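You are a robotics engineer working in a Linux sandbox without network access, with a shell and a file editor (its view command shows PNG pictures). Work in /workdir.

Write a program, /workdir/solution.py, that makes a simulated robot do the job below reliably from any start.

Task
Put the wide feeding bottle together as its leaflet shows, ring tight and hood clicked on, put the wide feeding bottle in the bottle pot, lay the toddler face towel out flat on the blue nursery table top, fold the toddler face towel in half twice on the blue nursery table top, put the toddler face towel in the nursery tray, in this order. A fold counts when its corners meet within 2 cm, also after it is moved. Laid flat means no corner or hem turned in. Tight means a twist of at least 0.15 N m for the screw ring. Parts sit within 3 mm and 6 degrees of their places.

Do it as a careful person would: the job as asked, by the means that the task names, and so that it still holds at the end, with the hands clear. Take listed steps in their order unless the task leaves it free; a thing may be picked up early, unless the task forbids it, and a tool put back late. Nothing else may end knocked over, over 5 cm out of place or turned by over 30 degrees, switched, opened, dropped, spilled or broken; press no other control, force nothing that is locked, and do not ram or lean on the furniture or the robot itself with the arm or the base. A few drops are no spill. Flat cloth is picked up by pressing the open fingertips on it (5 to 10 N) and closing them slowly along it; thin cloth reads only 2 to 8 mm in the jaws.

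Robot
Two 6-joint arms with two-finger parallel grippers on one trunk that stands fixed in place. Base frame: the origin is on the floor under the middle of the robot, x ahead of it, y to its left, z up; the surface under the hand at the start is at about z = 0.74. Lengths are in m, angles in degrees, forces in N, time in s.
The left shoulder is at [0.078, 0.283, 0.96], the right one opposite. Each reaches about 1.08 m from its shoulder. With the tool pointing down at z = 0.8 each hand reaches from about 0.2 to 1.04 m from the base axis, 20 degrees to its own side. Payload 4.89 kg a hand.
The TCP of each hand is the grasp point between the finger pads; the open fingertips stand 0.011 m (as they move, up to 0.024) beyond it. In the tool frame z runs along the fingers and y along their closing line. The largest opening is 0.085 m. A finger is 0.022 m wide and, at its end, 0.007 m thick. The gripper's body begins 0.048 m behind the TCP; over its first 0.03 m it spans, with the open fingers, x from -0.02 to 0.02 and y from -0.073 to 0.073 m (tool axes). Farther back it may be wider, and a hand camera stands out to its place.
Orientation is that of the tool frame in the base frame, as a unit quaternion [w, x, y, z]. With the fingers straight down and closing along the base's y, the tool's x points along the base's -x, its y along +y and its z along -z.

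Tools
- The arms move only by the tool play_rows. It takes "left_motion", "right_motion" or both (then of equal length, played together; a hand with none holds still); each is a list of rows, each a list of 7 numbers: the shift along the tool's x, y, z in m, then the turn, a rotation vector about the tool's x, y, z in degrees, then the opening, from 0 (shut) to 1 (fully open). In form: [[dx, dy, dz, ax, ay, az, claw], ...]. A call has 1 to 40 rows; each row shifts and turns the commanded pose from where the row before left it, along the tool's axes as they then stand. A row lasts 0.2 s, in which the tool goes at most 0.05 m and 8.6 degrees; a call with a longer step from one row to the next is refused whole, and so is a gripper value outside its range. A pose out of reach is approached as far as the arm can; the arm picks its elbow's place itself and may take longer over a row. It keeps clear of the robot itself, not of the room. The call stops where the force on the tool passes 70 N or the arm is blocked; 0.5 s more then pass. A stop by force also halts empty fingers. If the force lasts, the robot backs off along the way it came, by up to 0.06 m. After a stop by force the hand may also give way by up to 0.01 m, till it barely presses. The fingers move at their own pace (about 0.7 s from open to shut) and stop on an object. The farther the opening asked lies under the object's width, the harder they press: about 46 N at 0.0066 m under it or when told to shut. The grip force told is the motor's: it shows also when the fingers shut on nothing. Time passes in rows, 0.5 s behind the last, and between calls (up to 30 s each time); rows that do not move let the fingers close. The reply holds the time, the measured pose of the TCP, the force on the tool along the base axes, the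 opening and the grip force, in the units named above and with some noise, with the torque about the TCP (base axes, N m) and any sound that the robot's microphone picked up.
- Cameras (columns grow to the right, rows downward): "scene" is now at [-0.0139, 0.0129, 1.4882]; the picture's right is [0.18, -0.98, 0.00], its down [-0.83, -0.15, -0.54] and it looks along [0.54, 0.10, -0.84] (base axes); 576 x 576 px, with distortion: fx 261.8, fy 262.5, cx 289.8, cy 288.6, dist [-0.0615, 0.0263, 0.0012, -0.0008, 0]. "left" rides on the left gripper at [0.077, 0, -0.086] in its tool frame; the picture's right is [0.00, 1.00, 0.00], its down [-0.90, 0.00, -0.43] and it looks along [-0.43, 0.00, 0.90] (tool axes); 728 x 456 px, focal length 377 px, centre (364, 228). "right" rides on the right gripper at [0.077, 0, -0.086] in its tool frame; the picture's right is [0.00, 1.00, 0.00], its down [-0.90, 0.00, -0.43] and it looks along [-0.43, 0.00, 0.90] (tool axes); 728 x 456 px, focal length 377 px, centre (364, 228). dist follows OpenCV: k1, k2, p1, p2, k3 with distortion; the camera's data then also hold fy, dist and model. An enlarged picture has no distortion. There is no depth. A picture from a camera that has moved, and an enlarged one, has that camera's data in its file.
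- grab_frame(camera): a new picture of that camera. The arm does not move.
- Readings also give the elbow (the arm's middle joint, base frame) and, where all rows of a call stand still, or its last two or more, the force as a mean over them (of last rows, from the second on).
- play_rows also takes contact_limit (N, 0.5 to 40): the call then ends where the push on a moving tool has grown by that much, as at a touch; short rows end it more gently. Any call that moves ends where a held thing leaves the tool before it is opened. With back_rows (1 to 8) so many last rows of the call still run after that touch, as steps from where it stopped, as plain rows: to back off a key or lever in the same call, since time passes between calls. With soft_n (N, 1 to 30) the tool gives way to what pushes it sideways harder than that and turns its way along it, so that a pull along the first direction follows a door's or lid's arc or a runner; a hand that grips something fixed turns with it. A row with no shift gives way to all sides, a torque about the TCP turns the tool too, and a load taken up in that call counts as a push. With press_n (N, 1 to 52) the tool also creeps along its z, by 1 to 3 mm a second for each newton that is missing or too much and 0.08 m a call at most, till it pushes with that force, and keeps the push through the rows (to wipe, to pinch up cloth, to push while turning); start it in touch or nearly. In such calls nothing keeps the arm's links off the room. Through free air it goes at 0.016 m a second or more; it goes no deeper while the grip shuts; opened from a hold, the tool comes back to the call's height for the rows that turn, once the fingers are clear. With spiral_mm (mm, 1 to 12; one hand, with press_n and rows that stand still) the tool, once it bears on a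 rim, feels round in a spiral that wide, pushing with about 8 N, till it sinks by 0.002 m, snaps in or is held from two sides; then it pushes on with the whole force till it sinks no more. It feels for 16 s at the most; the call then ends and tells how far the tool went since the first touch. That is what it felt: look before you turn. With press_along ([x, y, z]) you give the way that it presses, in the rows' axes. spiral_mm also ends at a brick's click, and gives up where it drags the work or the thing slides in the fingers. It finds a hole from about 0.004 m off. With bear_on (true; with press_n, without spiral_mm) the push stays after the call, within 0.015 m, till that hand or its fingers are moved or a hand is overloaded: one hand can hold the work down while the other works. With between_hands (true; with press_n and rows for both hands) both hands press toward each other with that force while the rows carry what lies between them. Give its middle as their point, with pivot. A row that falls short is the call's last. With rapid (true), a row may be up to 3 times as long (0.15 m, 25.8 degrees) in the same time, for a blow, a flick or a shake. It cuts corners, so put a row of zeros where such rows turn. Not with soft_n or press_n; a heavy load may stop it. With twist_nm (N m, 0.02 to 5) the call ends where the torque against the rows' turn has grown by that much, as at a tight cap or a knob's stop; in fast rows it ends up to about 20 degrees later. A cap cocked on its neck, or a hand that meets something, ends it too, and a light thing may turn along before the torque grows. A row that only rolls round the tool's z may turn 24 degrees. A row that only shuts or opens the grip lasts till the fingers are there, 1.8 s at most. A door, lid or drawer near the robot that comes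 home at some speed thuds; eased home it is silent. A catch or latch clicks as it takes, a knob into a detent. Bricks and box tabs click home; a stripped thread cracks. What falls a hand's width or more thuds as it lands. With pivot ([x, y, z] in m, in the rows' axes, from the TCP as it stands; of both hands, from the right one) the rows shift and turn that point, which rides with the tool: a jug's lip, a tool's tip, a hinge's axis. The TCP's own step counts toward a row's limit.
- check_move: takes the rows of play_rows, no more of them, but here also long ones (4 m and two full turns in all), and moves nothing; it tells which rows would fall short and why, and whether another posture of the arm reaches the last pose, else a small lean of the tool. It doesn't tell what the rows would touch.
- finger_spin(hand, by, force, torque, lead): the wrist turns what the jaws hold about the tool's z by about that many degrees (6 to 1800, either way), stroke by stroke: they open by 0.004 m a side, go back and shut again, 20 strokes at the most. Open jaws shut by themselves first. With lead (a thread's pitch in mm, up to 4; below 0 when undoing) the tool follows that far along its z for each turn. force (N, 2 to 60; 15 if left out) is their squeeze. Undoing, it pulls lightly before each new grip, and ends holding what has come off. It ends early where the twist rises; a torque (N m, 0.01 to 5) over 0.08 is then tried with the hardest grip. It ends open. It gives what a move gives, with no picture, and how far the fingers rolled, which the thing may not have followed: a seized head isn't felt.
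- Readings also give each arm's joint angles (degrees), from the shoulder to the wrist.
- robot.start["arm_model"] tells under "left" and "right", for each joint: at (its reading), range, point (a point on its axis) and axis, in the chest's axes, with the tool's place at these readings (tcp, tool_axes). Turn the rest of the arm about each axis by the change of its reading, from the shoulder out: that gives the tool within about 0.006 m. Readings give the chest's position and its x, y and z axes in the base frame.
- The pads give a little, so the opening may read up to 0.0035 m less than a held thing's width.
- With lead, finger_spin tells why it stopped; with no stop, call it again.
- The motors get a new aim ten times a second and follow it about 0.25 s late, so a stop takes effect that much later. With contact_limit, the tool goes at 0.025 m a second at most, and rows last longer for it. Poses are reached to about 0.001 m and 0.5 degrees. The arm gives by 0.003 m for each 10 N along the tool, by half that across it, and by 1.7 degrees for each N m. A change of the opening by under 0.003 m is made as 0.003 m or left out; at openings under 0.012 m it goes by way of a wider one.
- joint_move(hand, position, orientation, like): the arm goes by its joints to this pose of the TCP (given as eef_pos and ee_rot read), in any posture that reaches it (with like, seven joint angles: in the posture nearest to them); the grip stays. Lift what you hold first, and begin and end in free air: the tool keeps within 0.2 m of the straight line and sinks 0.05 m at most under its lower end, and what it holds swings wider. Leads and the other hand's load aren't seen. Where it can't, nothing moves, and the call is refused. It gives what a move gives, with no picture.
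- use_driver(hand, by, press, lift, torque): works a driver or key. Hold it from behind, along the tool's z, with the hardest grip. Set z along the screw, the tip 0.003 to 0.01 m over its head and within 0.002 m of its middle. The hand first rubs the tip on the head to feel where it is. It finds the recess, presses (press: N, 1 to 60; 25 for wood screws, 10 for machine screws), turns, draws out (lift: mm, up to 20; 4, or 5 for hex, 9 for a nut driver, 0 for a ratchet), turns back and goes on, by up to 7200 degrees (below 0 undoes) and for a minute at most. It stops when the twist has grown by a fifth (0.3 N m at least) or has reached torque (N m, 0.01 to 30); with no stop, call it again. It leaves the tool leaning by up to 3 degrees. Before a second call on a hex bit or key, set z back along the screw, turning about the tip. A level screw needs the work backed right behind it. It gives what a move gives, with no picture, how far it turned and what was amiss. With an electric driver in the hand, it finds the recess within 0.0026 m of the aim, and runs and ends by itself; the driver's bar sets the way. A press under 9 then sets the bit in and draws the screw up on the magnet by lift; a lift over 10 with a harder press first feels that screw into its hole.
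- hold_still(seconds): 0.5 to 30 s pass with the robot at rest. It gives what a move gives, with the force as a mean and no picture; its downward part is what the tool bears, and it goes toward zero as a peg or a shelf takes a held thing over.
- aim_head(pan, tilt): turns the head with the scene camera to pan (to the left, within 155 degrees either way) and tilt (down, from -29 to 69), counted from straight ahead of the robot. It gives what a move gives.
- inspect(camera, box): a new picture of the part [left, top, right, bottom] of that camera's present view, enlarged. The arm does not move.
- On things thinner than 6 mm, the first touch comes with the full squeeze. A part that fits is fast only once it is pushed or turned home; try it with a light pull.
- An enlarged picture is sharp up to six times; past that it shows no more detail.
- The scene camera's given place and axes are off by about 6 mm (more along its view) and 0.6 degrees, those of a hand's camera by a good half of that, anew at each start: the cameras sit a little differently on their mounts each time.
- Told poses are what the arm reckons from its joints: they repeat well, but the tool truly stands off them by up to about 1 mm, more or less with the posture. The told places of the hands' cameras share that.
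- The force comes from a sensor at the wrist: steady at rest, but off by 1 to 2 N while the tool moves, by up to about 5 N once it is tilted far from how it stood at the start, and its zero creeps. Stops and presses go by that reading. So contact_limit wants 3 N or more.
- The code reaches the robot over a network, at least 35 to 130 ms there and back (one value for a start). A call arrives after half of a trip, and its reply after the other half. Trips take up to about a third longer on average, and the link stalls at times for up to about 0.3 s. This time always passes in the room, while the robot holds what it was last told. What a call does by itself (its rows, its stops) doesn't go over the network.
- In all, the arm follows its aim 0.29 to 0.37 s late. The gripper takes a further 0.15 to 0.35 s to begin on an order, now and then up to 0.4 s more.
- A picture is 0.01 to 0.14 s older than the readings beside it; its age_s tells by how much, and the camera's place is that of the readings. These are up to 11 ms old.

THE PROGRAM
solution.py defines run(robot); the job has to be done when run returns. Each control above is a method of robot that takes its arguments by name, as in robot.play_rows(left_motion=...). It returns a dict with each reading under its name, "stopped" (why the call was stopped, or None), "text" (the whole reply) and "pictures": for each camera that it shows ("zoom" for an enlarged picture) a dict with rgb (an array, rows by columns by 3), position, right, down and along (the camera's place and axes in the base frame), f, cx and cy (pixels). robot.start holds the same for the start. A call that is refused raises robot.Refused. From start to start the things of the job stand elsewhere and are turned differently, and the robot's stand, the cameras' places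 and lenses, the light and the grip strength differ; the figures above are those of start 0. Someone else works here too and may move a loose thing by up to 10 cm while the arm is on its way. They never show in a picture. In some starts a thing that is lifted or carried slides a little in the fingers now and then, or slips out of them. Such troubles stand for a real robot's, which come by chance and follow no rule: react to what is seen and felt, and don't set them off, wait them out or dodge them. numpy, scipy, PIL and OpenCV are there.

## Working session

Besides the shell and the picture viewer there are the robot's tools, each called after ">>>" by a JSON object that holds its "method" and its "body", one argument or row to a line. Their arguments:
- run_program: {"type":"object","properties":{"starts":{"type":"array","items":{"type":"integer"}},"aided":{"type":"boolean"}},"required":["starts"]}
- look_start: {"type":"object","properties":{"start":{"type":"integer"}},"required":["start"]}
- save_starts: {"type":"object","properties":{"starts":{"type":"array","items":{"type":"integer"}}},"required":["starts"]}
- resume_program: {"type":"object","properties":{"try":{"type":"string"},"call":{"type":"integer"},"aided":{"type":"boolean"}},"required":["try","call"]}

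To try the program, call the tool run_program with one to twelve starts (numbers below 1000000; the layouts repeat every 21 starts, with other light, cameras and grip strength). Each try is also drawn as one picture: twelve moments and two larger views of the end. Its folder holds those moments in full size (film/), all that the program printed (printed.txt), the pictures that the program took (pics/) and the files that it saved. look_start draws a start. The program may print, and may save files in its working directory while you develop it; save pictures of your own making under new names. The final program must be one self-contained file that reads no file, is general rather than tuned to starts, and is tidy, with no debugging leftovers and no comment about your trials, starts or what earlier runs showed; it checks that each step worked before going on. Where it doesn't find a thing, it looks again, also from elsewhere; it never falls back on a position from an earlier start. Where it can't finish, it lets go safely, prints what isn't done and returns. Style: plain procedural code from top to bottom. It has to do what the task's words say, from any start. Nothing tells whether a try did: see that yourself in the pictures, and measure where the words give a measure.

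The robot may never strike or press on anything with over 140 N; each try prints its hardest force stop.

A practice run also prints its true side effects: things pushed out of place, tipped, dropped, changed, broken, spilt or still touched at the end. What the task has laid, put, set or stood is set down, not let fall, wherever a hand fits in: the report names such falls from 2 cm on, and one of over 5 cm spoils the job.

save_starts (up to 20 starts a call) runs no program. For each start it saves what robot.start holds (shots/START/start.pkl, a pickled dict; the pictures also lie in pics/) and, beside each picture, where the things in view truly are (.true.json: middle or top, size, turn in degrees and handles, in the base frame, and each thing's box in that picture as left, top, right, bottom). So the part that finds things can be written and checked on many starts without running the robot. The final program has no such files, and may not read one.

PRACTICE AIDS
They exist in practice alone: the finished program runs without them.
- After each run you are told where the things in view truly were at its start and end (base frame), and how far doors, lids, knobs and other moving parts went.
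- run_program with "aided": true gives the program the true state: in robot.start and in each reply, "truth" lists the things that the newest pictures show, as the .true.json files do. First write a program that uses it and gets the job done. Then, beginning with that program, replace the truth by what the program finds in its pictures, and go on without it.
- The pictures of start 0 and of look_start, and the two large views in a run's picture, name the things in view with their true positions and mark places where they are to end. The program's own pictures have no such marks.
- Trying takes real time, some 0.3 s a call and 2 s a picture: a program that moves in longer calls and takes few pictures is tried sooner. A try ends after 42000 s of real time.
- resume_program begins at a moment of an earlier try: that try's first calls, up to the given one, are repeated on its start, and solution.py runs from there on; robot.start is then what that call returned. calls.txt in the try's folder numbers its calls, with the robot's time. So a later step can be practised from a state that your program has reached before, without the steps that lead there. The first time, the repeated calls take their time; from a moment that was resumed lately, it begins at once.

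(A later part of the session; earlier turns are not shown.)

```bash
cd /workdir; cat dev/s1_head.py dev/s2_vision.py
```

```text
"""Assembles the feeding bottle and stands it in its pot, then spreads the towel, folds it twice and trays it."""
import cv2
import numpy as np
from scipy.spatial.transform import Rotation

TABLE = 0.74
HANDS = ('left', 'right')
SIDE = {'left': 1, 'right': -1}
ARM_BASE = {'left': np.array([0.06, 0.42]), 'right': np.array([0.06, -0.42])}
FULLY_OPEN = 0.085
FINGERS_DOWN = np.diag([-1.0, 1.0, -1.0])
TRAVEL = 0.925
AHEAD = np.array([0.65, 0.0])

# Hues as (log red/green, log blue/green), counted from the hue of the table top.
HUES = {'table': (0, 0), 'white': (0.21, -0.17), 'beige': (0.27, -0.32), 'yellow': (0.40, -0.78),
        'green': (-0.38, -0.50), 'blue': (-0.33, 0.31), 'pink': (0.75, 0.10), 'purple': (0.42, 0.42)}
# How much each hue speaks for a thing.
LOOKS = {'bottle': {'beige': 1, 'white': 0.7}, 'sleeve': {'green': 1}, 'vent': {'blue': 1}, 'teat': {'yellow': 1},
         'ring': {'pink': 1}, 'hood': {'white': 1}, 'pot': {'purple': 1}, 'tray': {'white': 1, 'beige': 1},
         'basket': {'green': 1, 'yellow': 1}, 'leaflet': {'white': 1, 'beige': 1, 'green': 1, 'pink': 1}}
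# Round things by their profile of (height, radius); oblong things by half length, half width and height.
ROUND = {
    'bottle': [(0, 0.028), (0.011, 0.028), (0.078, 0.025), (0.105, 0.018)],
    'sleeve': [(0, 0.0285), (0.032, 0.029)],
    'vent': [(0, 0.0135), (0.013, 0.018), (0.016, 0.018), (0.021, 0.009)],
    'teat': [(0, 0.016), (0.003, 0.017), (0.036, 0.005), (0.040, 0.003)],
    'ring': [(0, 0.0245), (0.010, 0.025), (0.022, 0.0225)],
    'hood': [(0, 0.024), (0.022, 0.025), (0.052, 0.0125)],
    'pot': [(0, 0.036), (0.060, 0.040)],
}
OBLONG = {'leaflet': (0.0, 0.210, 0.265), 'tray': (0.110, 0.105, 0.035), 'basket': (0.125, 0.110, 0.045)}
LEAFLET_LEAN = 0.5

# For each part, in the leaflet's order: the height of the grasp point over its foot, the gap to come with, the gap
# that centres it, what the jaws read when they hold it, and the height of its foot on the standing bottle.
PARTS = {
    'bottle': {'hold': 0.110, 'wide': 0.060, 'snug': 0.033, 'reads': (0.031, 0.041)},
    'sleeve': {'hold': 0.024, 'wide': 0.078, 'snug': 0.054, 'reads': (0.015, 0.046), 'seat': 0.011},
    'vent': {'hold': 0.032, 'wide': 0.056, 'snug': 0.033, 'reads': (0.031, 0.039), 'seat': 0.0925},
    'teat': {'hold': 0.034, 'wide': 0.050, 'snug': 0.020, 'reads': (0.008, 0.026), 'seat': 0.110},
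    'ring': {'hold': 0.022, 'wide': 0.070, 'snug': 0.046, 'reads': (0.044, 0.053), 'seat': 0.100},
    'hood': {'hold': 0.034, 'wide': 0.070, 'snug': 0.046, 'reads': (0.044, 0.053), 'seat': 0.107},
}

READING = {}    # the newest readings
AIM = {}        # for each hand, what it was last told: x, y, z, yaw, tilt, lean and the gap of the jaws
PLACE = {}      # for each thing that stands on the table: x, y and yaw
SCENE = {}      # the head camera's last picture and its offset, and the extent of the table top
HELD = {}       # for each hand that holds a part: its name and the height of the grasp point over its foot
MOUNTED = []    # the parts that are on the bottle


class GiveUp(Exception):
    """A step could not be done."""


# ---------------------------------------------------------------- pictures

def unit(vector):
    return np.asarray(vector, float) / max(np.linalg.norm(vector), 1e-9)


def heading(degrees):
    angle = np.radians(degrees)
    return np.stack([np.cos(angle), np.sin(angle)], -1)


def turned(points, degrees):
    cos, sin = heading(degrees)
    return np.asarray(points) @ np.array([[cos, sin], [-sin, cos]])


def grid(centre, half, cell):
    steps = np.arange(-half, half + cell / 2, cell)
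    return np.stack(np.meshgrid(centre[0] + steps, centre[1] + steps, indexing='ij'), -1)


def pixels(picture, xy, z):
    """Where the points xy at the height z lie in the picture."""
    xy = np.asarray(xy, float)
    ray = np.concatenate([xy, np.full(xy.shape[:-1] + (1,), z)], -1) - picture['position']
    depth = np.maximum(ray @ picture['along'], 1e-3)
    x, y = ray @ picture['right'] / depth, ray @ picture['down'] / depth
    if 'dist' in picture:
        k1, k2, p1, p2 = picture['dist'][:4]
        r = x * x + y * y
        gain = 1 + k1 * r + k2 * r * r
        x, y = x * gain + 2 * p1 * x * y + p2 * (r + 2 * x * x), y * gain + p1 * (r + 2 * y * y) + 2 * p2 * x * y
    return np.stack([picture['cx'] + picture['f'] * x, picture['cy'] + picture.get('fy', picture['f']) * y], -1)


def plan_view(picture, centre, half, cell, z=TABLE):
    """The picture laid out on a level plane (rows along x, columns along y), each cell named by its hue."""
    at = pixels(picture, grid(centre, half, cell), z).astype(np.float32)
    rgb = cv2.remap(cv2.GaussianBlur(picture['rgb'].astype(np.float32), (0, 0), 0.8), at[..., 0], at[..., 1],
                    cv2.INTER_LINEAR)
    logs = np.log(rgb + 2)
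    hue = logs[..., ::2] - logs[..., 1:2]
    seen = rgb[..., 1] > 0
    if not seen.any():
        raise GiveUp('a camera shows nothing of the table')
    blueness = hue[..., 1] - hue[..., 0]
    lit = seen & (rgb[..., 1] >= 0.5 * np.percentile(rgb[seen, 1], 70))
    table = lit & (np.abs(blueness - np.percentile(blueness[lit], 88, method='nearest')) < 0.13)
    hue -= np.median(hue[table], 0)
    light = logs[..., 1] - np.median(logs[table, 1])
    label = np.argmin([np.square(hue - np.float32(own)).sum(-1) for own in HUES.values()], 0)
    label[~seen | (np.isin(label, (1, 2)) & (light < -0.65))] = -1
    return {'label': label, 'light': light, 'seen': seen, 'corner': np.asarray(centre[:2]) - half, 'cell': cell,
            'eye': picture['position']}


def mask_of(view, weights):
    return np.float32([weights.get(hue, 0) for hue in HUES] + [0])[view['label']]


def sample(view, image, xy):
    """The values of an image that has the cells of the view, at the points xy."""
    cells = np.round((np.asarray(xy) - view['corner']) / view['cell']).astype(int)
    return image[np.clip(cells[..., 0], 0, image.shape[0] - 1), np.clip(cells[..., 1], 0, image.shape[1] - 1)]


def outline_model(name):
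    """Outward normals round a thing and, for each, the points (x, y, height) that may make its outline there."""
    if name in ROUND:
        normals = heading(np.arange(0, 360, 12))
        return normals, np.array([[[*normal * radius, height] for height, radius in ROUND[name]]
                                  for normal in normals])
    length, width, height = OBLONG[name]
    if name == 'leaflet':
        edge = [((-1, 0), [(0, y, 0)]) for y in np.linspace(-0.95, 0.95, 16) * width]
        edge += [((0, side), [(LEAFLET_LEAN * z, side * width, z)]) for side in (-1, 1)
                 for z in (0.01, 0.02, 0.03, 0.04, 0.05)]
    else:
        rim = [((side, 0), (side * length, part * width)) for side in (-1, 1) for part in np.linspace(-0.8, 0.8, 7)]
        rim += [((0, side), (part * length, side * width)) for side in (-1, 1) for part in np.linspace(-0.8, 0.8, 7)]
        edge = [(normal, [(*xy, height), (*(np.array(xy) - 0.005 * np.array(normal)), 0)]) for normal, xy in rim]
    return np.array([normal for normal, _ in edge], float), np.array([points for _, points in edge])


def outline_fit(view, name, spots, yaws=(0,), lift=0.0, blur=0.002):
    """The spot and yaw at which the thing's outline best parts its own hues from the rest, and how well (0 to 1)."""
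    own = cv2.GaussianBlur(mask_of(view, LOOKS[name]), (0, 0), 0.7 * blur / view['cell'])
    normals, points = outline_model(name)
    eye = view['eye']
    stretch = ((eye[2] - TABLE) / (eye[2] - TABLE - lift - points[..., 2]))[..., None]
    best = (-1.0, spots[0], 0)
    for yaw in yaws:
        out = turned(normals, yaw)
        shadow = eye[:2] + (spots[:, None, None] + turned(points[..., :2], yaw) - eye[:2]) * stretch
        outermost = np.argmax((shadow * out[:, None]).sum(-1), -1)
        edge = np.take_along_axis(shadow, outermost[..., None, None], 2)[:, :, 0]
        score = (sample(view, own, edge - blur * out) - sample(view, own, edge + blur * out)).mean(1)
        score += 0.25 * (sample(view, own, edge - 2.5 * blur * out) - sample(view, own, edge + 2.5 * blur * out)).mean(1)
        if score.max() / 1.1 > best[0]:
            best = (score.max() / 1.1, spots[score.argmax()], yaw)
    return best


def find_in(view, name, spots, yaws=(0,), lift=0.0, step=0.004, blur=0.002):
    """Looks for a thing at the given spots, which lie a step apart; gives how well it fits, its place and its yaw."""
    if len(spots) == 0:
        return 0.0, np.zeros(2), 0
    _, xy, yaw = outline_fit(view, name, spots, yaws, lift, max(step, blur))
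    yaws = yaw + np.arange(-6, 7, 1.5) if len(yaws) > 1 else yaws
    return outline_fit(view, name, grid(xy, 1.5 * step, step / 6).reshape(-1, 2), yaws, lift, blur)


def gap_to(name, xy):
    """How far the points xy lie outside the footprint of a thing; behind the leaflet's foot counts as inside."""
    offset = turned(np.asarray(xy) - PLACE[name][:2], -PLACE[name][2])
    if name in ROUND:
        return np.linalg.norm(offset, axis=-1) - max(radius for _, radius in ROUND[name])
    beyond = np.abs(offset) - OBLONG[name][:2]
    if name == 'leaflet':
        beyond[..., 0] = -offset[..., 0]
    return np.linalg.norm(np.maximum(beyond, 0), axis=-1) + np.minimum(beyond.max(-1), 0)


def height_of(name):
    return max(height for height, _ in ROUND[name]) if name in ROUND else OBLONG[name][2]


def inside_table(xy):
    """How far the points xy lie inside the edge of the table top."""
    return sample(SCENE['table'], SCENE['table']['depth'], xy)


def trace_table(view):
    top = cv2.morphologyEx(mask_of(view, {'table': 1}).astype(np.uint8), cv2.MORPH_OPEN, np.ones((9, 9), np.uint8))
    outlines = cv2.findContours(top, cv2.RETR_EXTERNAL, cv2.CHAIN_APPROX_SIMPLE)[0]
    if not outlines:
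        raise GiveUp('the table top is not in view')
    whole = cv2.fillConvexPoly(np.zeros_like(top), cv2.convexHull(max(outlines, key=cv2.contourArea)), 1)
    SCENE['table'] = dict(view, depth=cv2.distanceTransform(whole, cv2.DIST_L2, 5) * view['cell'])


def find_anywhere(view, name):
    """Looks for a thing wherever it could stand: near its hues, on the table and not inside a larger thing."""
    half = view['cell'] * (len(view['label']) - 1) / 2
    step = 0.005 if name in ROUND else 0.012
    spots = grid(view['corner'] + half, half, step).reshape(-1, 2)
    size = round((0.07 if name in ROUND else 0.3) / view['cell'])
    for weights, least in ((LOOKS[name], 0.02 if name in ROUND else 0.15), ({'table': 1}, 0.1)):
        spots = spots[sample(view, cv2.blur(mask_of(view, weights), (size, size)), spots) > least]
    spots = spots[inside_table(spots) > 0.012]
    for other in [*OBLONG, 'bottle'][:4 if name == 'hood' else 3]:
        if other != name and other in PLACE:
            spots = spots[gap_to(other, spots) > 0.012]
    if name in ROUND:
        return find_in(view, name, spots, step=step, blur=1.5 * view['cell'])
    yaws = np.arange(-24, 25, 6) if name == 'leaflet' else np.arange(-90, 90, 9)
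    return find_in(view, name, spots, yaws, step=step, blur=0.004)


def find_near(view, name, xy, within=0.012, lift=0.0):
    return find_in(view, name, grid(xy, within, 0.003).reshape(-1, 2), lift=lift, step=0.003, blur=0.0015)[:2]
```

```bash
cd /workdir; cat dev/s3_move.py dev/s9_run.py dev/dbg.py
```

```text
# ---------------------------------------------------------------- moving

def tool_axes(pose):
    return Rotation.from_euler('ZYX', pose[3:6], degrees=True).as_matrix() @ FINGERS_DOWN


def tcp(hand):
    return np.array(READING[hand + '_eef_pos'], float)


def jaws(hand):
    return READING[hand + '_opening']


def measured_pose(hand, like):
    """The pose that the hand reads, with the whole turns of the yaw and the gap taken from a like pose."""
    axes = Rotation.from_quat(np.roll(READING[hand + '_ee_rot'], -1)).as_matrix()
    yaw, tilt, lean = Rotation.from_matrix(axes @ FINGERS_DOWN).as_euler('ZYX', degrees=True)
    return np.array([*tcp(hand), like[3] + (yaw - like[3] + 180) % 360 - 180, tilt, lean, like[6]])


def reach(hand, xy):
    return np.linalg.norm(np.asarray(xy)[..., :2] - ARM_BASE[hand], axis=-1)


def to(xy=None, z=None, yaw=None, gap=None, tilt=0.0, step=0.048, turn=8.2):
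    """The end of one leg of a hand's way; what is left out stays as it is. Step and turn are the most for a row."""
    x, y, tilt, lean = (None,) * 4 if xy is None else (xy[0], xy[1], tilt, 0.0)
    return {'pose': np.array([x, y, z, yaw, tilt, lean, gap], float), 'step': step, 'turn': turn}


def ways_for(legs):
    """The poses, row by row, of the hands that the legs name; within a leg the hands keep time with each other."""
    ways = {hand: [AIM[hand]] for hand in HANDS if any(hand in leg for leg in legs)}
    for leg in legs:
        changes, count = {}, 1
        for hand, way in ways.items():
            end = leg.get(hand, to())
            change = changes[hand] = np.nan_to_num(end['pose'] - way[-1])
            count = max(count, np.linalg.norm(change[:3]) / end['step'], np.abs(change[3:6]).sum() / end['turn'])
        count = int(np.ceil(count - 1e-6))
        for hand, way in ways.items():
            start = way[-1]
            way += [start + changes[hand] * np.r_[[row / count] * 6, 1] for row in range(1, count + 1)]
    return ways


def row_between(before, after):
    axes = tool_axes(before)
    shift = axes.T @ (after[:3] - before[:3])
    turn = Rotation.from_matrix(axes.T @ tool_axes(after)).as_rotvec(degrees=True)
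    if abs(turn[2]) > 8.5 and np.linalg.norm(shift) < 3e-4:
        shift[:2] = turn[:2] = 0
    return np.round([*shift, *turn, np.clip(after[6] / FULLY_OPEN, 0, 1)], 7).tolist()


def keep_track(hand, way, stopped, press):
    """Works out where the commanded pose stands after a call, since the next rows count from there."""
    way = np.array(way)
    if stopped:
        fine = np.stack([np.interp(np.arange(0, len(way) - 0.99, 0.02), range(len(way)), part) for part in way.T], 1)
        misses = np.linalg.norm(fine[:, :3] - tcp(hand), axis=1)
        misses += np.abs((fine[:, 3] - measured_pose(hand, way[0])[3] + 180) % 360 - 180) * 0.001
        AIM[hand] = fine[misses.argmin()]
        AIM[hand][6] = way[max(1, int(np.ceil(misses.argmin() * 0.02)))][6]
    else:
        AIM[hand] = way[-1]
    now = measured_pose(hand, AIM[hand])
    astray = np.linalg.norm(now[:3] - AIM[hand][:3]) > 0.0025 or np.abs(now[3:6] - AIM[hand][3:6]).max() > 1.2
    moved = np.ptp(way[:, :3], axis=0).max() > 0
    if press:
        AIM[hand][2] = now[2] - 0.00044 * press
    elif stopped and ('measured' in stopped or astray):
        AIM[hand] = now
    elif moved and astray and np.linalg.norm(READING[hand + '_contact_force']) < 4:
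        AIM[hand] = now


def play(robot, legs, **options):
    """Plays legs, each a dict of ends by hand. Gives the reason if the robot stopped early."""
    ways = ways_for(legs)
    for first in range(0, len(next(iter(ways.values()))) - 1, 40):
        pieces = {hand: way[first:first + 41] for hand, way in ways.items()}
        rows = {hand + '_motion': [row_between(*pair) for pair in zip(piece, piece[1:])]
                for hand, piece in pieces.items()}
        READING.update(robot.play_rows(**rows, **options))
        if READING['stopped']:
            break
    for hand, piece in pieces.items():
        keep_track(hand, piece, READING['stopped'], options.get('press_n'))
    return READING['stopped']


def go(robot, hand, *ends, **options):
    return play(robot, [{hand: end} for end in ends], **options)


def line_up(robot, hand, xy, z=None):
    """Takes out what the hand's reading is still off from a place."""
    for _ in range(2):
        off = np.r_[xy, tcp(hand)[2] if z is None else z] - tcp(hand)
        if np.linalg.norm(off) > 0.0008:
            go(robot, hand, to(AIM[hand][:2] + off[:2], AIM[hand][2] + off[2]), to())


def rest_of(hand):
    return to((0.45, 0.52 * SIDE[hand]), 1.06, 0, step=0.1, turn=18)


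def park(robot, hands=HANDS):
    """Takes empty hands up and aside, out of the other's way and of the head camera's view."""
    hands = [hand for hand in hands if np.linalg.norm(AIM[hand][:3] - rest_of(hand)['pose'][:3]) > 0.02]
    low = {hand: to(z=TRAVEL) for hand in hands if AIM[hand][2] < TRAVEL - 0.005}
    if low:
        play(robot, [low])
    if hands:
        play(robot, [{hand: rest_of(hand) for hand in hands}], rapid=True)


def travel(robot, hand, xy, yaw, gap=None, z=TRAVEL):
    """Brings a hand over a place, high enough to clear everything on the table."""
    park(robot, [other for other in HANDS if other != hand])
    rise = [to(z=z)] if AIM[hand][2] < z - 0.005 else []
    if hand in HELD:
        return go(robot, hand, *rise, to(xy, z, yaw), to())
    return go(robot, hand, *rise, to(), to(xy, z, yaw, gap, step=0.09, turn=20), to(), rapid=True)


# ---------------------------------------------------------------- looking

def hand_view(robot, hand, centre=None, half=0.22):
    picture = robot.grab_frame(camera=hand)['pictures'][hand]
    return plan_view(picture, tcp(hand)[:2] if centre is None else centre, half, 0.001)


def corrected(picture):
    return dict(picture, position=picture['position'] + np.r_[SCENE['offset'], 0])


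def enlarged(robot, centre, half):
    """The head camera's enlarged picture of a square on the table."""
    picture = corrected(SCENE['picture'])
    at = pixels(picture, grid(centre, half, 2 * half).reshape(-1, 2), TABLE)
    side = min(np.ptp(at, axis=0).max(), len(picture['rgb']) - 2)
    low = np.clip((at.min(0) + at.max(0) - side) / 2, 0, len(picture['rgb']) - 1 - side)
    box = [int(value) for value in (*low, *(low + side))]
    return corrected(robot.inspect(camera='scene', box=box)['pictures']['zoom'])


def loose_things():
    return [name for name in ROUND if name not in MOUNTED and name not in [held[0] for held in HELD.values()]]


def survey(robot):
    """Finds the table and the things on it with the head camera."""
    park(robot)
    SCENE['picture'] = robot.grab_frame(camera='scene')['pictures']['scene']
    view = plan_view(corrected(SCENE['picture']), AHEAD, 0.8, 0.002)
    trace_table(view)
    for name in OBLONG:
        PLACE.pop(name, None)
        fit, xy, yaw = find_anywhere(view, name)
        if fit > 0.35:
            PLACE[name] = np.r_[xy, yaw]
    between = [PLACE[name][:2] for name in ('tray', 'basket') if name in PLACE]
    middle = np.mean(between, 0) - 0.04 if len(between) == 2 else AHEAD
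    close = plan_view(enlarged(robot, middle, 0.36), middle, 0.5, 0.0015)
    for name in loose_things():
        fit, xy, _ = find_anywhere(close, name)
        if fit < 0.5:
            fit, xy, _ = max((fit, xy, 0), find_anywhere(view, name), key=lambda found: found[0])
        if fit > 0.4:
            PLACE[name] = np.r_[xy, 0]


def glance(robot, hand, wanted):
    """Brings the places of the loose things that a hand's camera sees up to date; tells if the wanted one is there."""
    view = hand_view(robot, hand)
    seen = {}
    for name in loose_things():
        fit, xy = find_near(view, name, PLACE[name][:2], 0.033) if name in PLACE else (0, None)
        if fit < 0.55:
            fit, xy, _ = find_anywhere(view, name)
            fit -= 0.1
        if fit >= 0.55:
            seen[name] = xy
    shifts = [xy - PLACE[name][:2] for name, xy in seen.items() if name in PLACE]
    shifts = [shift for shift in shifts if np.linalg.norm(shift) < 0.04]
    if shifts and not SCENE['offset'].any():
        SCENE['offset'] = np.median(shifts, 0) + 1e-9
        SCENE['table']['corner'] = SCENE['table']['corner'] + SCENE['offset']
        for place in PLACE.values():
            place[:2] += SCENE['offset']
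    PLACE.update({name: np.r_[xy, 0] for name, xy in seen.items()})
    return wanted in seen


def search(robot, name):
    """Looks for a thing with the head camera, and then from above with each hand."""
    PLACE.pop(name, None)
    if not HELD:
        survey(robot)
    back = PLACE['leaflet'][0] - 0.12 if 'leaflet' in PLACE else 0.55
    for x, y in ((back, 0.0), (back - 0.22, 0.0), (back - 0.05, 0.25), (back - 0.22, 0.25), (back - 0.22, -0.28),
                 (back, -0.28)):
        if name in PLACE:
            return
        hand = min(HELD or HANDS, key=lambda one: reach(one, (x, y)))
        if reach(hand, (x, y)) < 0.84:
            travel(robot, hand, (x, y), 0, FULLY_OPEN, 0.99)
            glance(robot, hand, name)
    if name not in PLACE:
        raise GiveUp(f'the {name} is not to be seen')


# ---------------------------------------------------------------- the job

def begin(robot):
    READING.update(robot.start)
    for hand in HANDS:
        AIM[hand] = measured_pose(hand, [0, 0, 0, 0, 0, 0, FULLY_OPEN])
    SCENE['offset'] = np.zeros(2)
    survey(robot)


def run(robot):
    begin(robot)
    assemble_bottle(robot)
    put_in_pot(robot)
    park(robot)


# ================= development harness =================
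import pickle as _pk, time as _tm, sys as _sys, traceback as _tb
from PIL import Image as _Im
_T0=_tm.time()
def log(*a):
    with open('log.txt','a') as f: f.write(' '.join(str(x) for x in a)+'\n')
def _where():
    f=_sys._getframe(2); out=[]
    while f:
        n=f.f_code.co_name
        if n not in ('go','play','run','call','_run','<module>','assemble_bottle','wrapped') and f.f_code.co_filename==_where.__code__.co_filename: out.append(f'{n}:{f.f_lineno}' if len(out)<1 else n)
        f=f.f_back
    return '<'.join(out[:3])
def _r(v,k=1000): return ','.join(f'{x*k:.1f}'.rstrip('0').rstrip('.') for x in np.ravel(v))
_SHORT={'wide feeding bottle':'bottle','grip sleeve':'sleeve','air vent':'vent','amber teat':'teat','screw ring':'ring','teat hood':'hood','bottle pot':'pot'}
TRUTH={}
class _Spy:
    def __init__(s,robot): s.r=robot; s.start=robot.start; s.Refused=robot.Refused; s.n=0; s.old={}
    def __getattr__(s,name):
        def call(**k):
            w=_where(); r=getattr(s.r,name)(**k); s.n+=1
            if r.get('pictures') and name in ('grab_frame','inspect'):
                p=next(iter(r['pictures'].values())); f=f"{s.n:03d}_{k['camera'][0]}_"+'_'.join(x.split(':')[0] for x in w.split('<')[1:])
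                _Im.fromarray(p['rgb']).save(f+'.jpg',quality=92); _pk.dump((p,r.get('truth'),{'AIM':dict(AIM),'PLACE':dict(PLACE),'offset':SCENE.get('offset'),'R':{a:b for a,b in READING.items() if a!='pictures'}}),open(f+'.pkl','wb'))
                new=[]
                for t in r.get('truth') or []:
                    if 'centre' in t: TRUTH[t['name']]=t
                    if t['name'] in _SHORT and 'centre' in t:
                        v=np.r_[t['centre'],t['tilt']/1000]; o=s.old.get(t['name'])
                        if o is None or np.abs(v-o).max()>0.0011: new.append(f"{_SHORT[t['name']]}({_r(v)})"); s.old[t['name']]=v
                    if 'own_corners' in t:
                        v=np.array(t['own_corners']); o=s.old.get('towel')
                        if o is None or np.abs(v-o).max()>0.0021: new.append('towel '+' '.join(f'({_r(c)})' for c in v)+f" open {t['lies_open']}"); s.old['towel']=v
                log(f'#{s.n} PIC {f}',*new)
            elif 'time' in r:
                hs=[h for h in HANDS if k.get(h+'_motion')] or list(HANDS); o={a:b for a,b in k.items() if 'motion' not in a and a!='rapid'}
                ex=[l[:70] for l in r['text'].split('\n') if l.startswith('heard')]
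                st=(r['stopped'] or '').split(';')[0].replace('stopped in ','').replace('the force on the tool changed by as much as was asked','touch')
                log(f"#{s.n} {r['time']:.0f}s {w}",*[f"{h[0].upper()}({_r(r[h+'_eef_pos'])}) o{r[h+'_opening']*1000:.1f} F({_r(r[h+'_contact_force'],1)})"+(f" T({_r(r[h+'_wrist_torque'],100)})" if o else '') for h in hs],o or '',st,*ex)
            return r
        return call
def _trace(name,fmt):
    inner=globals()[name]
    def wrapped(*a,**k):
        r=inner(*a,**k); t=fmt(r,*a,**k)
        if t: log('   ',name,t)
        return r
    globals()[name]=wrapped
_trace('find_near',lambda r,v,n,xy,*a,**k: f'{n} {r[0]:.2f} d({_r(r[1]-xy)})' if _sys._getframe(2).f_code.co_name!='glance' else '')
_trace('glance',lambda r,ro,h,w: f'{w} {r} '+' '.join(f'{n}({_r(p[:2].round(3))})' for n,p in PLACE.items() if n in ROUND))
_trace('survey',lambda r,ro: ' '.join(f'{n}({_r(p[:2].round(3))})' for n,p in PLACE.items()))
_run=run
def run(robot):
    try: (globals().get('experiment') or _run)(_Spy(robot))
    except Exception: log(_tb.format_exc()); print(_tb.format_exc()[-300:])
    log('END wall',round(_tm.time()-_T0))
```

```bash
cd /workdir; cat dev/s4_bottle.py; cat dev/x1.py
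```

```text
# ---------------------------------------------------------------- the bottle

def room_at(xy, z, yaw, gap, but=()):
    """The least distance between a hand that points down and the things on the table."""
    discs = [((0, side * across), radius, over) for side in (-1, 1) for across, radius, over in
             ((gap / 2 + 0.004, 0.012, -0.022), (gap / 2 + 0.016, 0.017, 0.012), (0.053, 0.022, 0.043))]
    discs += [((0, 0), 0.045, 0.07), ((-0.077, 0), 0.04, 0.055)]
    room = 1.0
    for offset, radius, over in discs:
        centre, height = xy + turned(offset, yaw), z + over - TABLE
        for name in PLACE:
            if name not in but and height < height_of(name) + (0.03 if name == 'basket' else 0.004):
                room = min(room, gap_to(name, centre) - radius + (LEAFLET_LEAN * height if name == 'leaflet' else 0))
    return room


def grip_yaws(hand, name):
    """Two yaws at right angles between which the hand can roll round a part; the second is None without the room."""
    yaws = np.arange(-120, 121, 15)
    part = PARTS[name]
    rooms = np.array([room_at(PLACE[name][:2], TABLE + part['hold'], yaw, part['wide'], [name]) for yaw in yaws])
    sweeps = np.array([rooms[first:first + 7].min() for first in range(len(yaws) - 6)])
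    best = np.argmax(np.minimum(sweeps, 0.012) - 2e-5 * np.abs(yaws[:-6] + 45))
    if sweeps[best] > 0.004 and hand == 'right':
        return sorted((yaws[best], yaws[best + 6]), key=lambda yaw: abs(yaw - AIM[hand][3]))
    return yaws[np.argmax(np.minimum(rooms, 0.015) - 2e-5 * np.abs(yaws))], None


def free_spot(name, hand, near):
    """A place on the table, in reach of this hand and the right one, with room all round for the hand."""
    spots = grid(AHEAD, 0.6, 0.01).reshape(-1, 2)
    spots = spots[(inside_table(spots) > 0.07) & (np.maximum(reach(hand, spots), reach('right', spots)) < 0.8)
                  & (reach('right', spots) > 0.36)]
    if 'leaflet' in PLACE:
        spots = spots[(PLACE['leaflet'][:2] - spots) @ heading(PLACE['leaflet'][2]) > 0.07]
    if len(spots) == 0:
        raise GiveUp('no part of the table top is in reach')
    room = np.zeros(len(spots))
    for other in PLACE:
        if other != name:
            tall = other == 'bottle' or name == 'bottle' and other in PARTS
            room = np.minimum(room, gap_to(other, spots) - (0.135 if tall else 0.085))
    return spots[np.argmax(room - 0.02 * np.linalg.norm(spots - near, axis=1))]


def holds(hand):
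    least, most = PARTS[HELD[hand][0]]['reads']
    return least < jaws(hand) < most


def lose(robot, hand):
    """Forgets a part that is no longer properly in the jaws."""
    PLACE.pop(HELD.pop(hand)[0], None)
    go(robot, hand, to(gap=0.06))


def release(robot, hand, gap):
    HELD.pop(hand, None)
    go(robot, hand, to(gap=gap), to(z=AIM[hand][2] + 0.03, step=0.015), to(z=max(TRAVEL, AIM[hand][2] + 0.03)))


def carry(robot, hand, xy, yaw, over):
    """Takes the held part to a place, its foot at least that high over the table. Tells if it is still held."""
    start = AIM[hand][:2]
    way = start + np.linspace(0, 1, 30)[:, None] * (xy - start)
    passed = [height_of(name) + 0.012 for name in PLACE if name != 'leaflet' and gap_to(name, way).min() < 0.11]
    z = TABLE + HELD[hand][1] + max([over] + passed)
    park(robot, [other for other in HANDS if other != hand])
    rise = [to(z=min(z, AIM[hand][2] + 0.015), step=0.008), to(z=z, step=0.035)] if AIM[hand][2] < z else []
    stopped = go(robot, hand, *rise, to(xy, z, yaw, step=0.04), to())
    if stopped and holds(hand):
        stopped = go(robot, hand, to(z=z), to(xy, z, yaw), to())
    if stopped or not holds(hand):
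        lose(robot, hand)
    return hand in HELD


def set_down(robot, hand):
    """Stands the held part on a free spot of the table."""
    name, hold = HELD[hand]
    spot = free_spot(name, hand, AIM[hand][:2])
    if carry(robot, hand, spot, 0, 0.03):
        go(robot, hand, to(z=TABLE + hold + 0.018))
        go(robot, hand, to(z=TABLE + hold - 0.002, step=0.004), contact_limit=4)
        PLACE[name] = np.r_[tcp(hand)[:2], 0]
        release(robot, hand, FULLY_OPEN if name == 'sleeve' else 0.07)


def close_on(robot, name, centred):
    """Finds a standing part and shuts a hand on it; with centred, from two sides in turn, which puts it on the
    hand's axis. Gives the hand and, if the part was centred, its place."""
    part = PARTS[name]
    hold = TABLE + part['hold'] + (0.004 if name == 'bottle' and 'teat' in MOUNTED else 0)
    for _ in range(6):
        if name not in PLACE:
            search(robot, name)
        expected = PLACE[name][:2].copy()
        hand = 'right' if reach('right', expected) < max(0.85, reach('left', expected)) else 'left'
        travel(robot, hand, expected, grip_yaws(hand, name)[0], part['wide'], TRAVEL + 0.02 * (name == 'bottle'))
        if not glance(robot, hand, name):
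            del PLACE[name]
            continue
        xy = PLACE[name][:2]
        if np.linalg.norm(xy - expected) > 0.045:
            continue
        first, second = grip_yaws(hand, name)
        go(robot, hand, to(xy, yaw=first), to(z=max(hold + 0.02, 0.825, TABLE + height_of(name) + 0.025)))
        if go(robot, hand, to(z=hold, step=0.005), contact_limit=6):
            continue
        if find_near(hand_view(robot, hand, xy, 0.3), name, xy, 0.003)[0] < 0.2:
            continue
        line_up(robot, hand, tcp(hand)[:2], hold)
        place = None
        if centred and second is not None:
            go(robot, hand, to(gap=part['snug']))
            before, across = tcp(hand)[:2], heading(first + 90)
            go(robot, hand, to(gap=part['wide']), to(yaw=second, turn=23), to(), to(gap=0))
            place = tcp(hand)[:2] + across * ((before - tcp(hand)[:2]) @ across)
        else:
            go(robot, hand, to(gap=0))
        HELD[hand] = (name, tcp(hand)[2] - TABLE)
        if holds(hand):
            del PLACE[name]
            return hand, place
        release(robot, hand, part['wide'])
    raise GiveUp(f'the {name} could not be gripped')


def fetch(robot, name):
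    """Takes a part centred in the right hand, first moving it to where that can be done. Gives its place."""
    for _ in range(4):
        hand, place = close_on(robot, name, True)
        if place is not None:
            return place
        set_down(robot, hand)
    raise GiveUp(f'there is no room to centre the {name}')


def centre_bottle(robot):
    """Finds the bottle's axis by the fingers, which also lines up what lies on its neck."""
    PLACE['bottle'] = np.r_[fetch(robot, 'bottle'), 0]
    SCENE['axis'] = PLACE['bottle'][:2].copy()
    release(robot, 'right', PARTS['bottle']['wide'])


def stand_bottle_clear(robot):
    """Moves the bottle to where the hand can get at each of the other parts without touching it."""
    if 'bottle' not in PLACE:
        search(robot, 'bottle')
    crowded = any(name not in PLACE or gap_to(name, PLACE['bottle'][:2]) < 0.125 for name in PARTS if name != 'bottle')
    if crowded or reach('right', PLACE['bottle']) > 0.8:
        set_down(robot, close_on(robot, 'bottle', False)[0])
    centre_bottle(robot)


def bring_over_bottle(robot, name, yaw):
    """Fetches a part and holds it just over the bottle, on its axis. Gives the hand's place for that, or None."""
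    place = fetch(robot, name)
    off = turned(place - tcp('right')[:2], yaw - AIM['right'][3])
    if 'bottle' not in PLACE or np.linalg.norm(PLACE['bottle'][:2] - SCENE['axis']) > 0.012:
        set_down(robot, 'right')
        centre_bottle(robot)
        return None
    target = SCENE['axis'] - off
    if not carry(robot, 'right', target, yaw, 0):
        return None
    if find_near(hand_view(robot, 'right'), 'bottle', SCENE['axis'], 0.003)[0] < 0.15:
        set_down(robot, 'right')
        search(robot, 'bottle')
        centre_bottle(robot)
        return None
    line_up(robot, 'right', target)
    return target


def over_seat(name):
    """How far the foot of the part in the right hand is over its seat."""
    return tcp('right')[2] - HELD['right'][1] - TABLE - PARTS[name]['seat']


def lower_to_seat(robot, name, target, clear, slack):
    """Lowers the held part by touch from that far over its seat; where it lands on a rim, it tries close by."""
    seat = TABLE + PARTS[name]['seat'] + HELD['right'][1]
    go(robot, 'right', to(z=seat + clear, step=0.02))
    tries = [np.zeros(2)] + [radius * heading(angle) for radius, angles in
                             ((0.0012, (0, 180, 90, 270)), (0.0022, (45, 225, 135, 315))) for angle in angles]
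    for shift in tries:
        line_up(robot, 'right', target + shift)
        touched = go(robot, 'right', to(z=seat - 0.007, step=0.003), contact_limit=4)
        if not touched or not holds('right'):
            return False
        if over_seat(name) < slack:
            return True
        go(robot, 'right', to(), to(), to(), press_n=10)
        if over_seat(name) < slack:
            return True
        go(robot, 'right', to(z=tcp('right')[2] + 0.004), to(), to())
    return False


def seen_on_bottle(robot, name):
    view = hand_view(robot, 'right')
    fit, xy = find_near(view, name, SCENE['axis'], 0.009, PARTS[name]['seat'])
    return fit > 0.35 and np.linalg.norm(xy - SCENE['axis']) < 0.009


def note_mounted(name):
    MOUNTED.append(name)
    LOOKS['bottle'].update(LOOKS[name])
    ROUND['bottle'] += [(height + PARTS[name]['seat'], radius) for height, radius in ROUND[name]]


def take_back(robot):
    """After a part did not go on: puts it down again, if it is still held, and finds the bottle's axis anew."""
    if 'right' in HELD:
        go(robot, 'right', to(z=TABLE + HELD['right'][1] + height_of('bottle') + 0.012, step=0.015))
        set_down(robot, 'right')
    centre_bottle(robot)


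def mount_sleeve(robot):
    """The soft sleeve is held squashed, so the jaws let it round out as it passes the neck and then the body."""
    for _ in range(4):
        if bring_over_bottle(robot, 'sleeve', 0) is None:
            continue
        hold = TABLE + HELD.pop('right')[1]
        go(robot, 'right', to(z=hold + 0.108, step=0.01))
        go(robot, 'right', to(gap=0.049), to(z=hold + 0.090, step=0.009), to(gap=0.057), to(z=0.81, step=0.011))
        release(robot, 'right', 0.07)
        for yaw in (90, 0, 45, None):
            if seen_on_bottle(robot, 'sleeve'):
                return note_mounted('sleeve')
            if yaw is None or glance(robot, 'right', 'sleeve') and gap_to('sleeve', SCENE['axis']) > 0.03:
                break
            go(robot, 'right', to(SCENE['axis'], yaw=yaw, gap=0.054), to(z=0.885))
            go(robot, 'right', to(z=0.81, step=0.005), contact_limit=8)
            release(robot, 'right', 0.07)
        PLACE.pop('sleeve', None)
        centre_bottle(robot)
    raise GiveUp('the sleeve did not slide down the bottle')


def mount_on_neck(robot, name):
    for _ in range(4):
        target = bring_over_bottle(robot, name, 0)
        if target is None:
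            continue
        if lower_to_seat(robot, name, target, 0.018, 0.0045):
            release(robot, 'right', 0.055)
            if seen_on_bottle(robot, name):
                return note_mounted(name)
        take_back(robot)
    raise GiveUp(f'the {name} did not go onto the bottle')


def start_ring(robot):
    """Puts the ring over the teat and turns it onto the thread until it lifts the bottle."""
    for _ in range(4):
        target = bring_over_bottle(robot, 'ring', 100)
        if target is None:
            continue
        for _ in range(3):
            if not lower_to_seat(robot, 'ring', target, 0.02, 0.006):
                break
            go(robot, 'right', to(yaw=-100, turn=20), press_n=8)
            foot = tcp('right')[2]
            before = find_near(hand_view(robot, 'right'), 'sleeve', SCENE['axis'], 0.006, 0.011)[1]
            go(robot, 'right', to(z=foot + 0.02, step=0.007), to())
            after = find_near(hand_view(robot, 'right'), 'sleeve', SCENE['axis'], 0.012, 0.031)[1]
            if holds('right') and np.linalg.norm(after - before) < 0.004:
                HELD['right'] = ('ring', foot - TABLE)
                del PLACE['bottle']
                return
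            go(robot, 'right', to(yaw=100, turn=23))
        take_back(robot)
    raise GiveUp('the ring did not take the thread')


def tighten_ring(robot):
    """The left hand takes the bottle's body from the side, in the air, and the right hand screws the ring home."""
    hold = HELD['right'][1]
    body, yaw, tilt = np.array([0.55, -0.05, 0.98]), -75, -80
    along = tool_axes([0, 0, 0, yaw, tilt, 0])[:, 2]
    near, far = body - 0.07 * along, body - 0.15 * along + [0, 0, 0.04]
    top = body[2] + hold - 0.062
    go(robot, 'right', to(z=top, step=0.035), to(body, step=0.04))
    if not holds('right'):
        raise GiveUp('the bottle slipped out of the hand')
    go(robot, 'left', to(far, far[2], yaw, FULLY_OPEN, tilt, step=0.08, turn=18), to(), rapid=True)
    go(robot, 'left', to(near, near[2], tilt=tilt), to(body, body[2], tilt=tilt, step=0.02), to(), to(gap=0))
    if not 0.044 < jaws('left') < 0.06:
        raise GiveUp('the left hand did not get hold of the bottle')
    tight = False
    for _ in range(8):
        go(robot, 'right', to(gap=0.062), to(yaw=130, turn=23), to(), to(gap=0))
        stopped = go(robot, 'right', to(z=AIM['right'][2] - 0.002, yaw=-110, turn=12), twist_nm=0.25)
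        if stopped and holds('right'):
            tight = True
            break
    hold -= top - tcp('right')[2]
    HELD['right'] = ('ring', hold)
    go(robot, 'left', to(gap=FULLY_OPEN), to(near, near[2], tilt=tilt, step=0.025), to(far, far[2], tilt=tilt))
    park(robot, ['left'])
    go(robot, 'right', to(SCENE['axis'], yaw=0), to(z=TABLE + hold + 0.02, step=0.04))
    go(robot, 'right', to(z=TABLE + hold - 0.015, step=0.004), contact_limit=4)
    SCENE['axis'] = tcp('right')[:2]
    PLACE['bottle'] = np.r_[SCENE['axis'], 0]
    release(robot, 'right', 0.07)
    if not tight:
        raise GiveUp('the ring did not come tight')
    PARTS['ring']['seat'] -= 0.006
    PARTS['bottle'].update(hold=0.118, wide=0.070, snug=0.046, reads=PARTS['ring']['reads'])
    if not seen_on_bottle(robot, 'ring'):
        raise GiveUp('the bottle does not stand where it was put')
    note_mounted('ring')


def mount_hood(robot):
    for _ in range(4):
        target = bring_over_bottle(robot, 'hood', 0)
        if target is None:
            continue
        if lower_to_seat(robot, 'hood', target, 0.02, 0.006):
            for force in (35, 45, 52):
                heard = READING['text']
                go(robot, 'right', *[to()] * 4, press_n=force)
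                if any(sound in heard + READING['text'] for sound in ('snap', 'click')):
                    note_mounted('hood')
                    HELD['right'] = ('hood', tcp('right')[2] - TABLE)
                    go(robot, 'right', to(z=tcp('right')[2] + 0.002))
                    del PLACE['bottle']
                    return
        take_back(robot)
    raise GiveUp('the hood did not click on')


def put_in_pot(robot):
    hold = HELD['right'][1]
    for _ in range(5):
        if 'pot' not in PLACE:
            search(robot, 'pot')
        pot = PLACE['pot'][:2]
        if not carry(robot, 'right', pot + (0.05, 0), 0, 0.075):
            raise GiveUp('the bottle slipped out of the hand')
        if not glance(robot, 'right', 'pot'):
            del PLACE['pot']
            continue
        pot = PLACE['pot'][:2]
        go(robot, 'right', to(pot, step=0.03), to())
        touched = go(robot, 'right', to(z=TABLE + hold - 0.008, step=0.005), contact_limit=4)
        view = hand_view(robot, 'right')
        if touched and tcp('right')[2] < TABLE + hold + 0.025 and find_near(view, 'pot', pot, 0.006)[0] > 0.25:
            return release(robot, 'right', 0.075)
    raise GiveUp('the bottle did not go into the pot')


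def assemble_bottle(robot):
    stand_bottle_clear(robot)
    mount_sleeve(robot)
    centre_bottle(robot)
    mount_on_neck(robot, 'vent')
    mount_on_neck(robot, 'teat')
    centre_bottle(robot)
    start_ring(robot)
    tighten_ring(robot)
    mount_hood(robot)



def resume_state(robot,gap):
    READING.update(robot.start)
    for h in HANDS: AIM[h]=measured_pose(h,[0,0,0,0,0,0,FULLY_OPEN])
    AIM['right'][6]=gap
    SCENE['offset']=np.zeros(2)
def pic(robot): robot.grab_frame(camera='right')
def wobble(robot,angle,press,turns=1,n=8):
    hold=HELD['right'][1]; p=AIM['right'].copy(); foot=p[:3]+hold*tool_axes(p)[:,2]; way=[p]
    for a in list(np.arange(0,360*turns+1,360/n))+[None]:
        q=p.copy(); q[4:6]=(0,0) if a is None else angle*heading(a); q[:3]=foot-hold*tool_axes(q)[:,2]; way.append(q)
    rows=[row_between(*x) for x in zip(way,way[1:])]; rows.append([0]*7)
    READING.update(robot.play_rows(right_motion=rows,press_n=press)); keep_track('right',way,READING['stopped'],press)
def experiment(robot):
    t=robot.start['time']; R='right'
    if t<56:
        resume_state(robot,0.0); hold=TABLE+0.0247
        go(robot,R,to(z=hold+0.107,step=0.01))
        go(robot,R,to(gap=0.033),to(gap=0.038),to(gap=0.042),to(gap=0.046),to(z=hold+0.082,step=0.005),contact_limit=4); pic(robot)
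        z=hold+0.082
        go(robot,R,*[to(z=z-0.003*(i+1),gap=g,yaw=-8*(i+1)) for i,g in enumerate((0.050,0.053,0.056,0.059))],contact_limit=4); pic(robot)
        go(robot,R,to(z=0.82,gap=0.061,step=0.004),contact_limit=4); pic(robot)
        release(robot,R,0.08); pic(robot)
    elif t<70:
        resume_state(robot,0.07); xy=AIM[R][:2]+[0.001,0.013]
        for yaw in (90,0):
            go(robot,R,to(xy,0.885,yaw,0.085)); go(robot,R,to(z=0.832,step=0.005),contact_limit=4); pic(robot)
            go(robot,R,to(gap=0.066),to(gap=0.060),to(gap=0.056)); pic(robot)
            go(robot,R,to(gap=0.060),to(gap=0.066)); pic(robot)
            go(robot,R,to(gap=0.085),to(z=0.885))
    else:
        resume_state(robot,0.0); HELD[R]=('ring',0.0228); AIM[R][3]=100; AIM[R][4:6]=0
        centre=np.array([0.3394,0.1098]); rng=np.random.default_rng(1); up=0.8795
        for k,m in enumerate(['wob4','roll','wob6','stir','spiral','wob4','roll','wob6','stir','spiral','wob4','wob6','wob4','wob6']):
            go(robot,R,to(z=up,step=0.006)); go(robot,R,to(centre+0.0014*heading(137*k),yaw=100),to()); 
            go(robot,R,to(z=0.858,step=0.003),contact_limit=4); z0=over_seat('ring'); off=tcp(R)[:2]-centre
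            if z0>0.006:
                if m=='wob4': wobble(robot,4,4)
                if m=='wob6': wobble(robot,6,6)
                if m=='roll': go(robot,R,to(yaw=160,turn=15),to(yaw=100,turn=15),press_n=3)
                if m=='stir': c=AIM[R][:2].copy(); go(robot,R,*[to(c+r*heading(a)) for r,a in zip(np.linspace(0.001,0.0025,16),np.arange(16)*45)],to(c),press_n=2)
                if m=='spiral':
                    READING.update(robot.play_rows(right_motion=[[0]*7]*3,press_n=8,spiral_mm=3)); log(READING['text'].split('\n')[-2:]); AIM[R][:3]=tcp(R)-[0,0,0.0035]
                z1=over_seat('ring')
                go(robot,R,to(z=tcp(R)[2]-0.0005),to(z=0.858,step=0.003),contact_limit=5)
            else: z1=z0
            pic(robot); z2=over_seat('ring'); log('RESULT',m,'off',_r(off),'z',_r([z0,z1,z2]))
            if z2<0.006: centre=tcp(R)[:2]
            else: centre=centre*0.5+0.5*(np.array(TRUTH['wide feeding bottle']['centre'][:2])+[0.0007,-0.0003])
```

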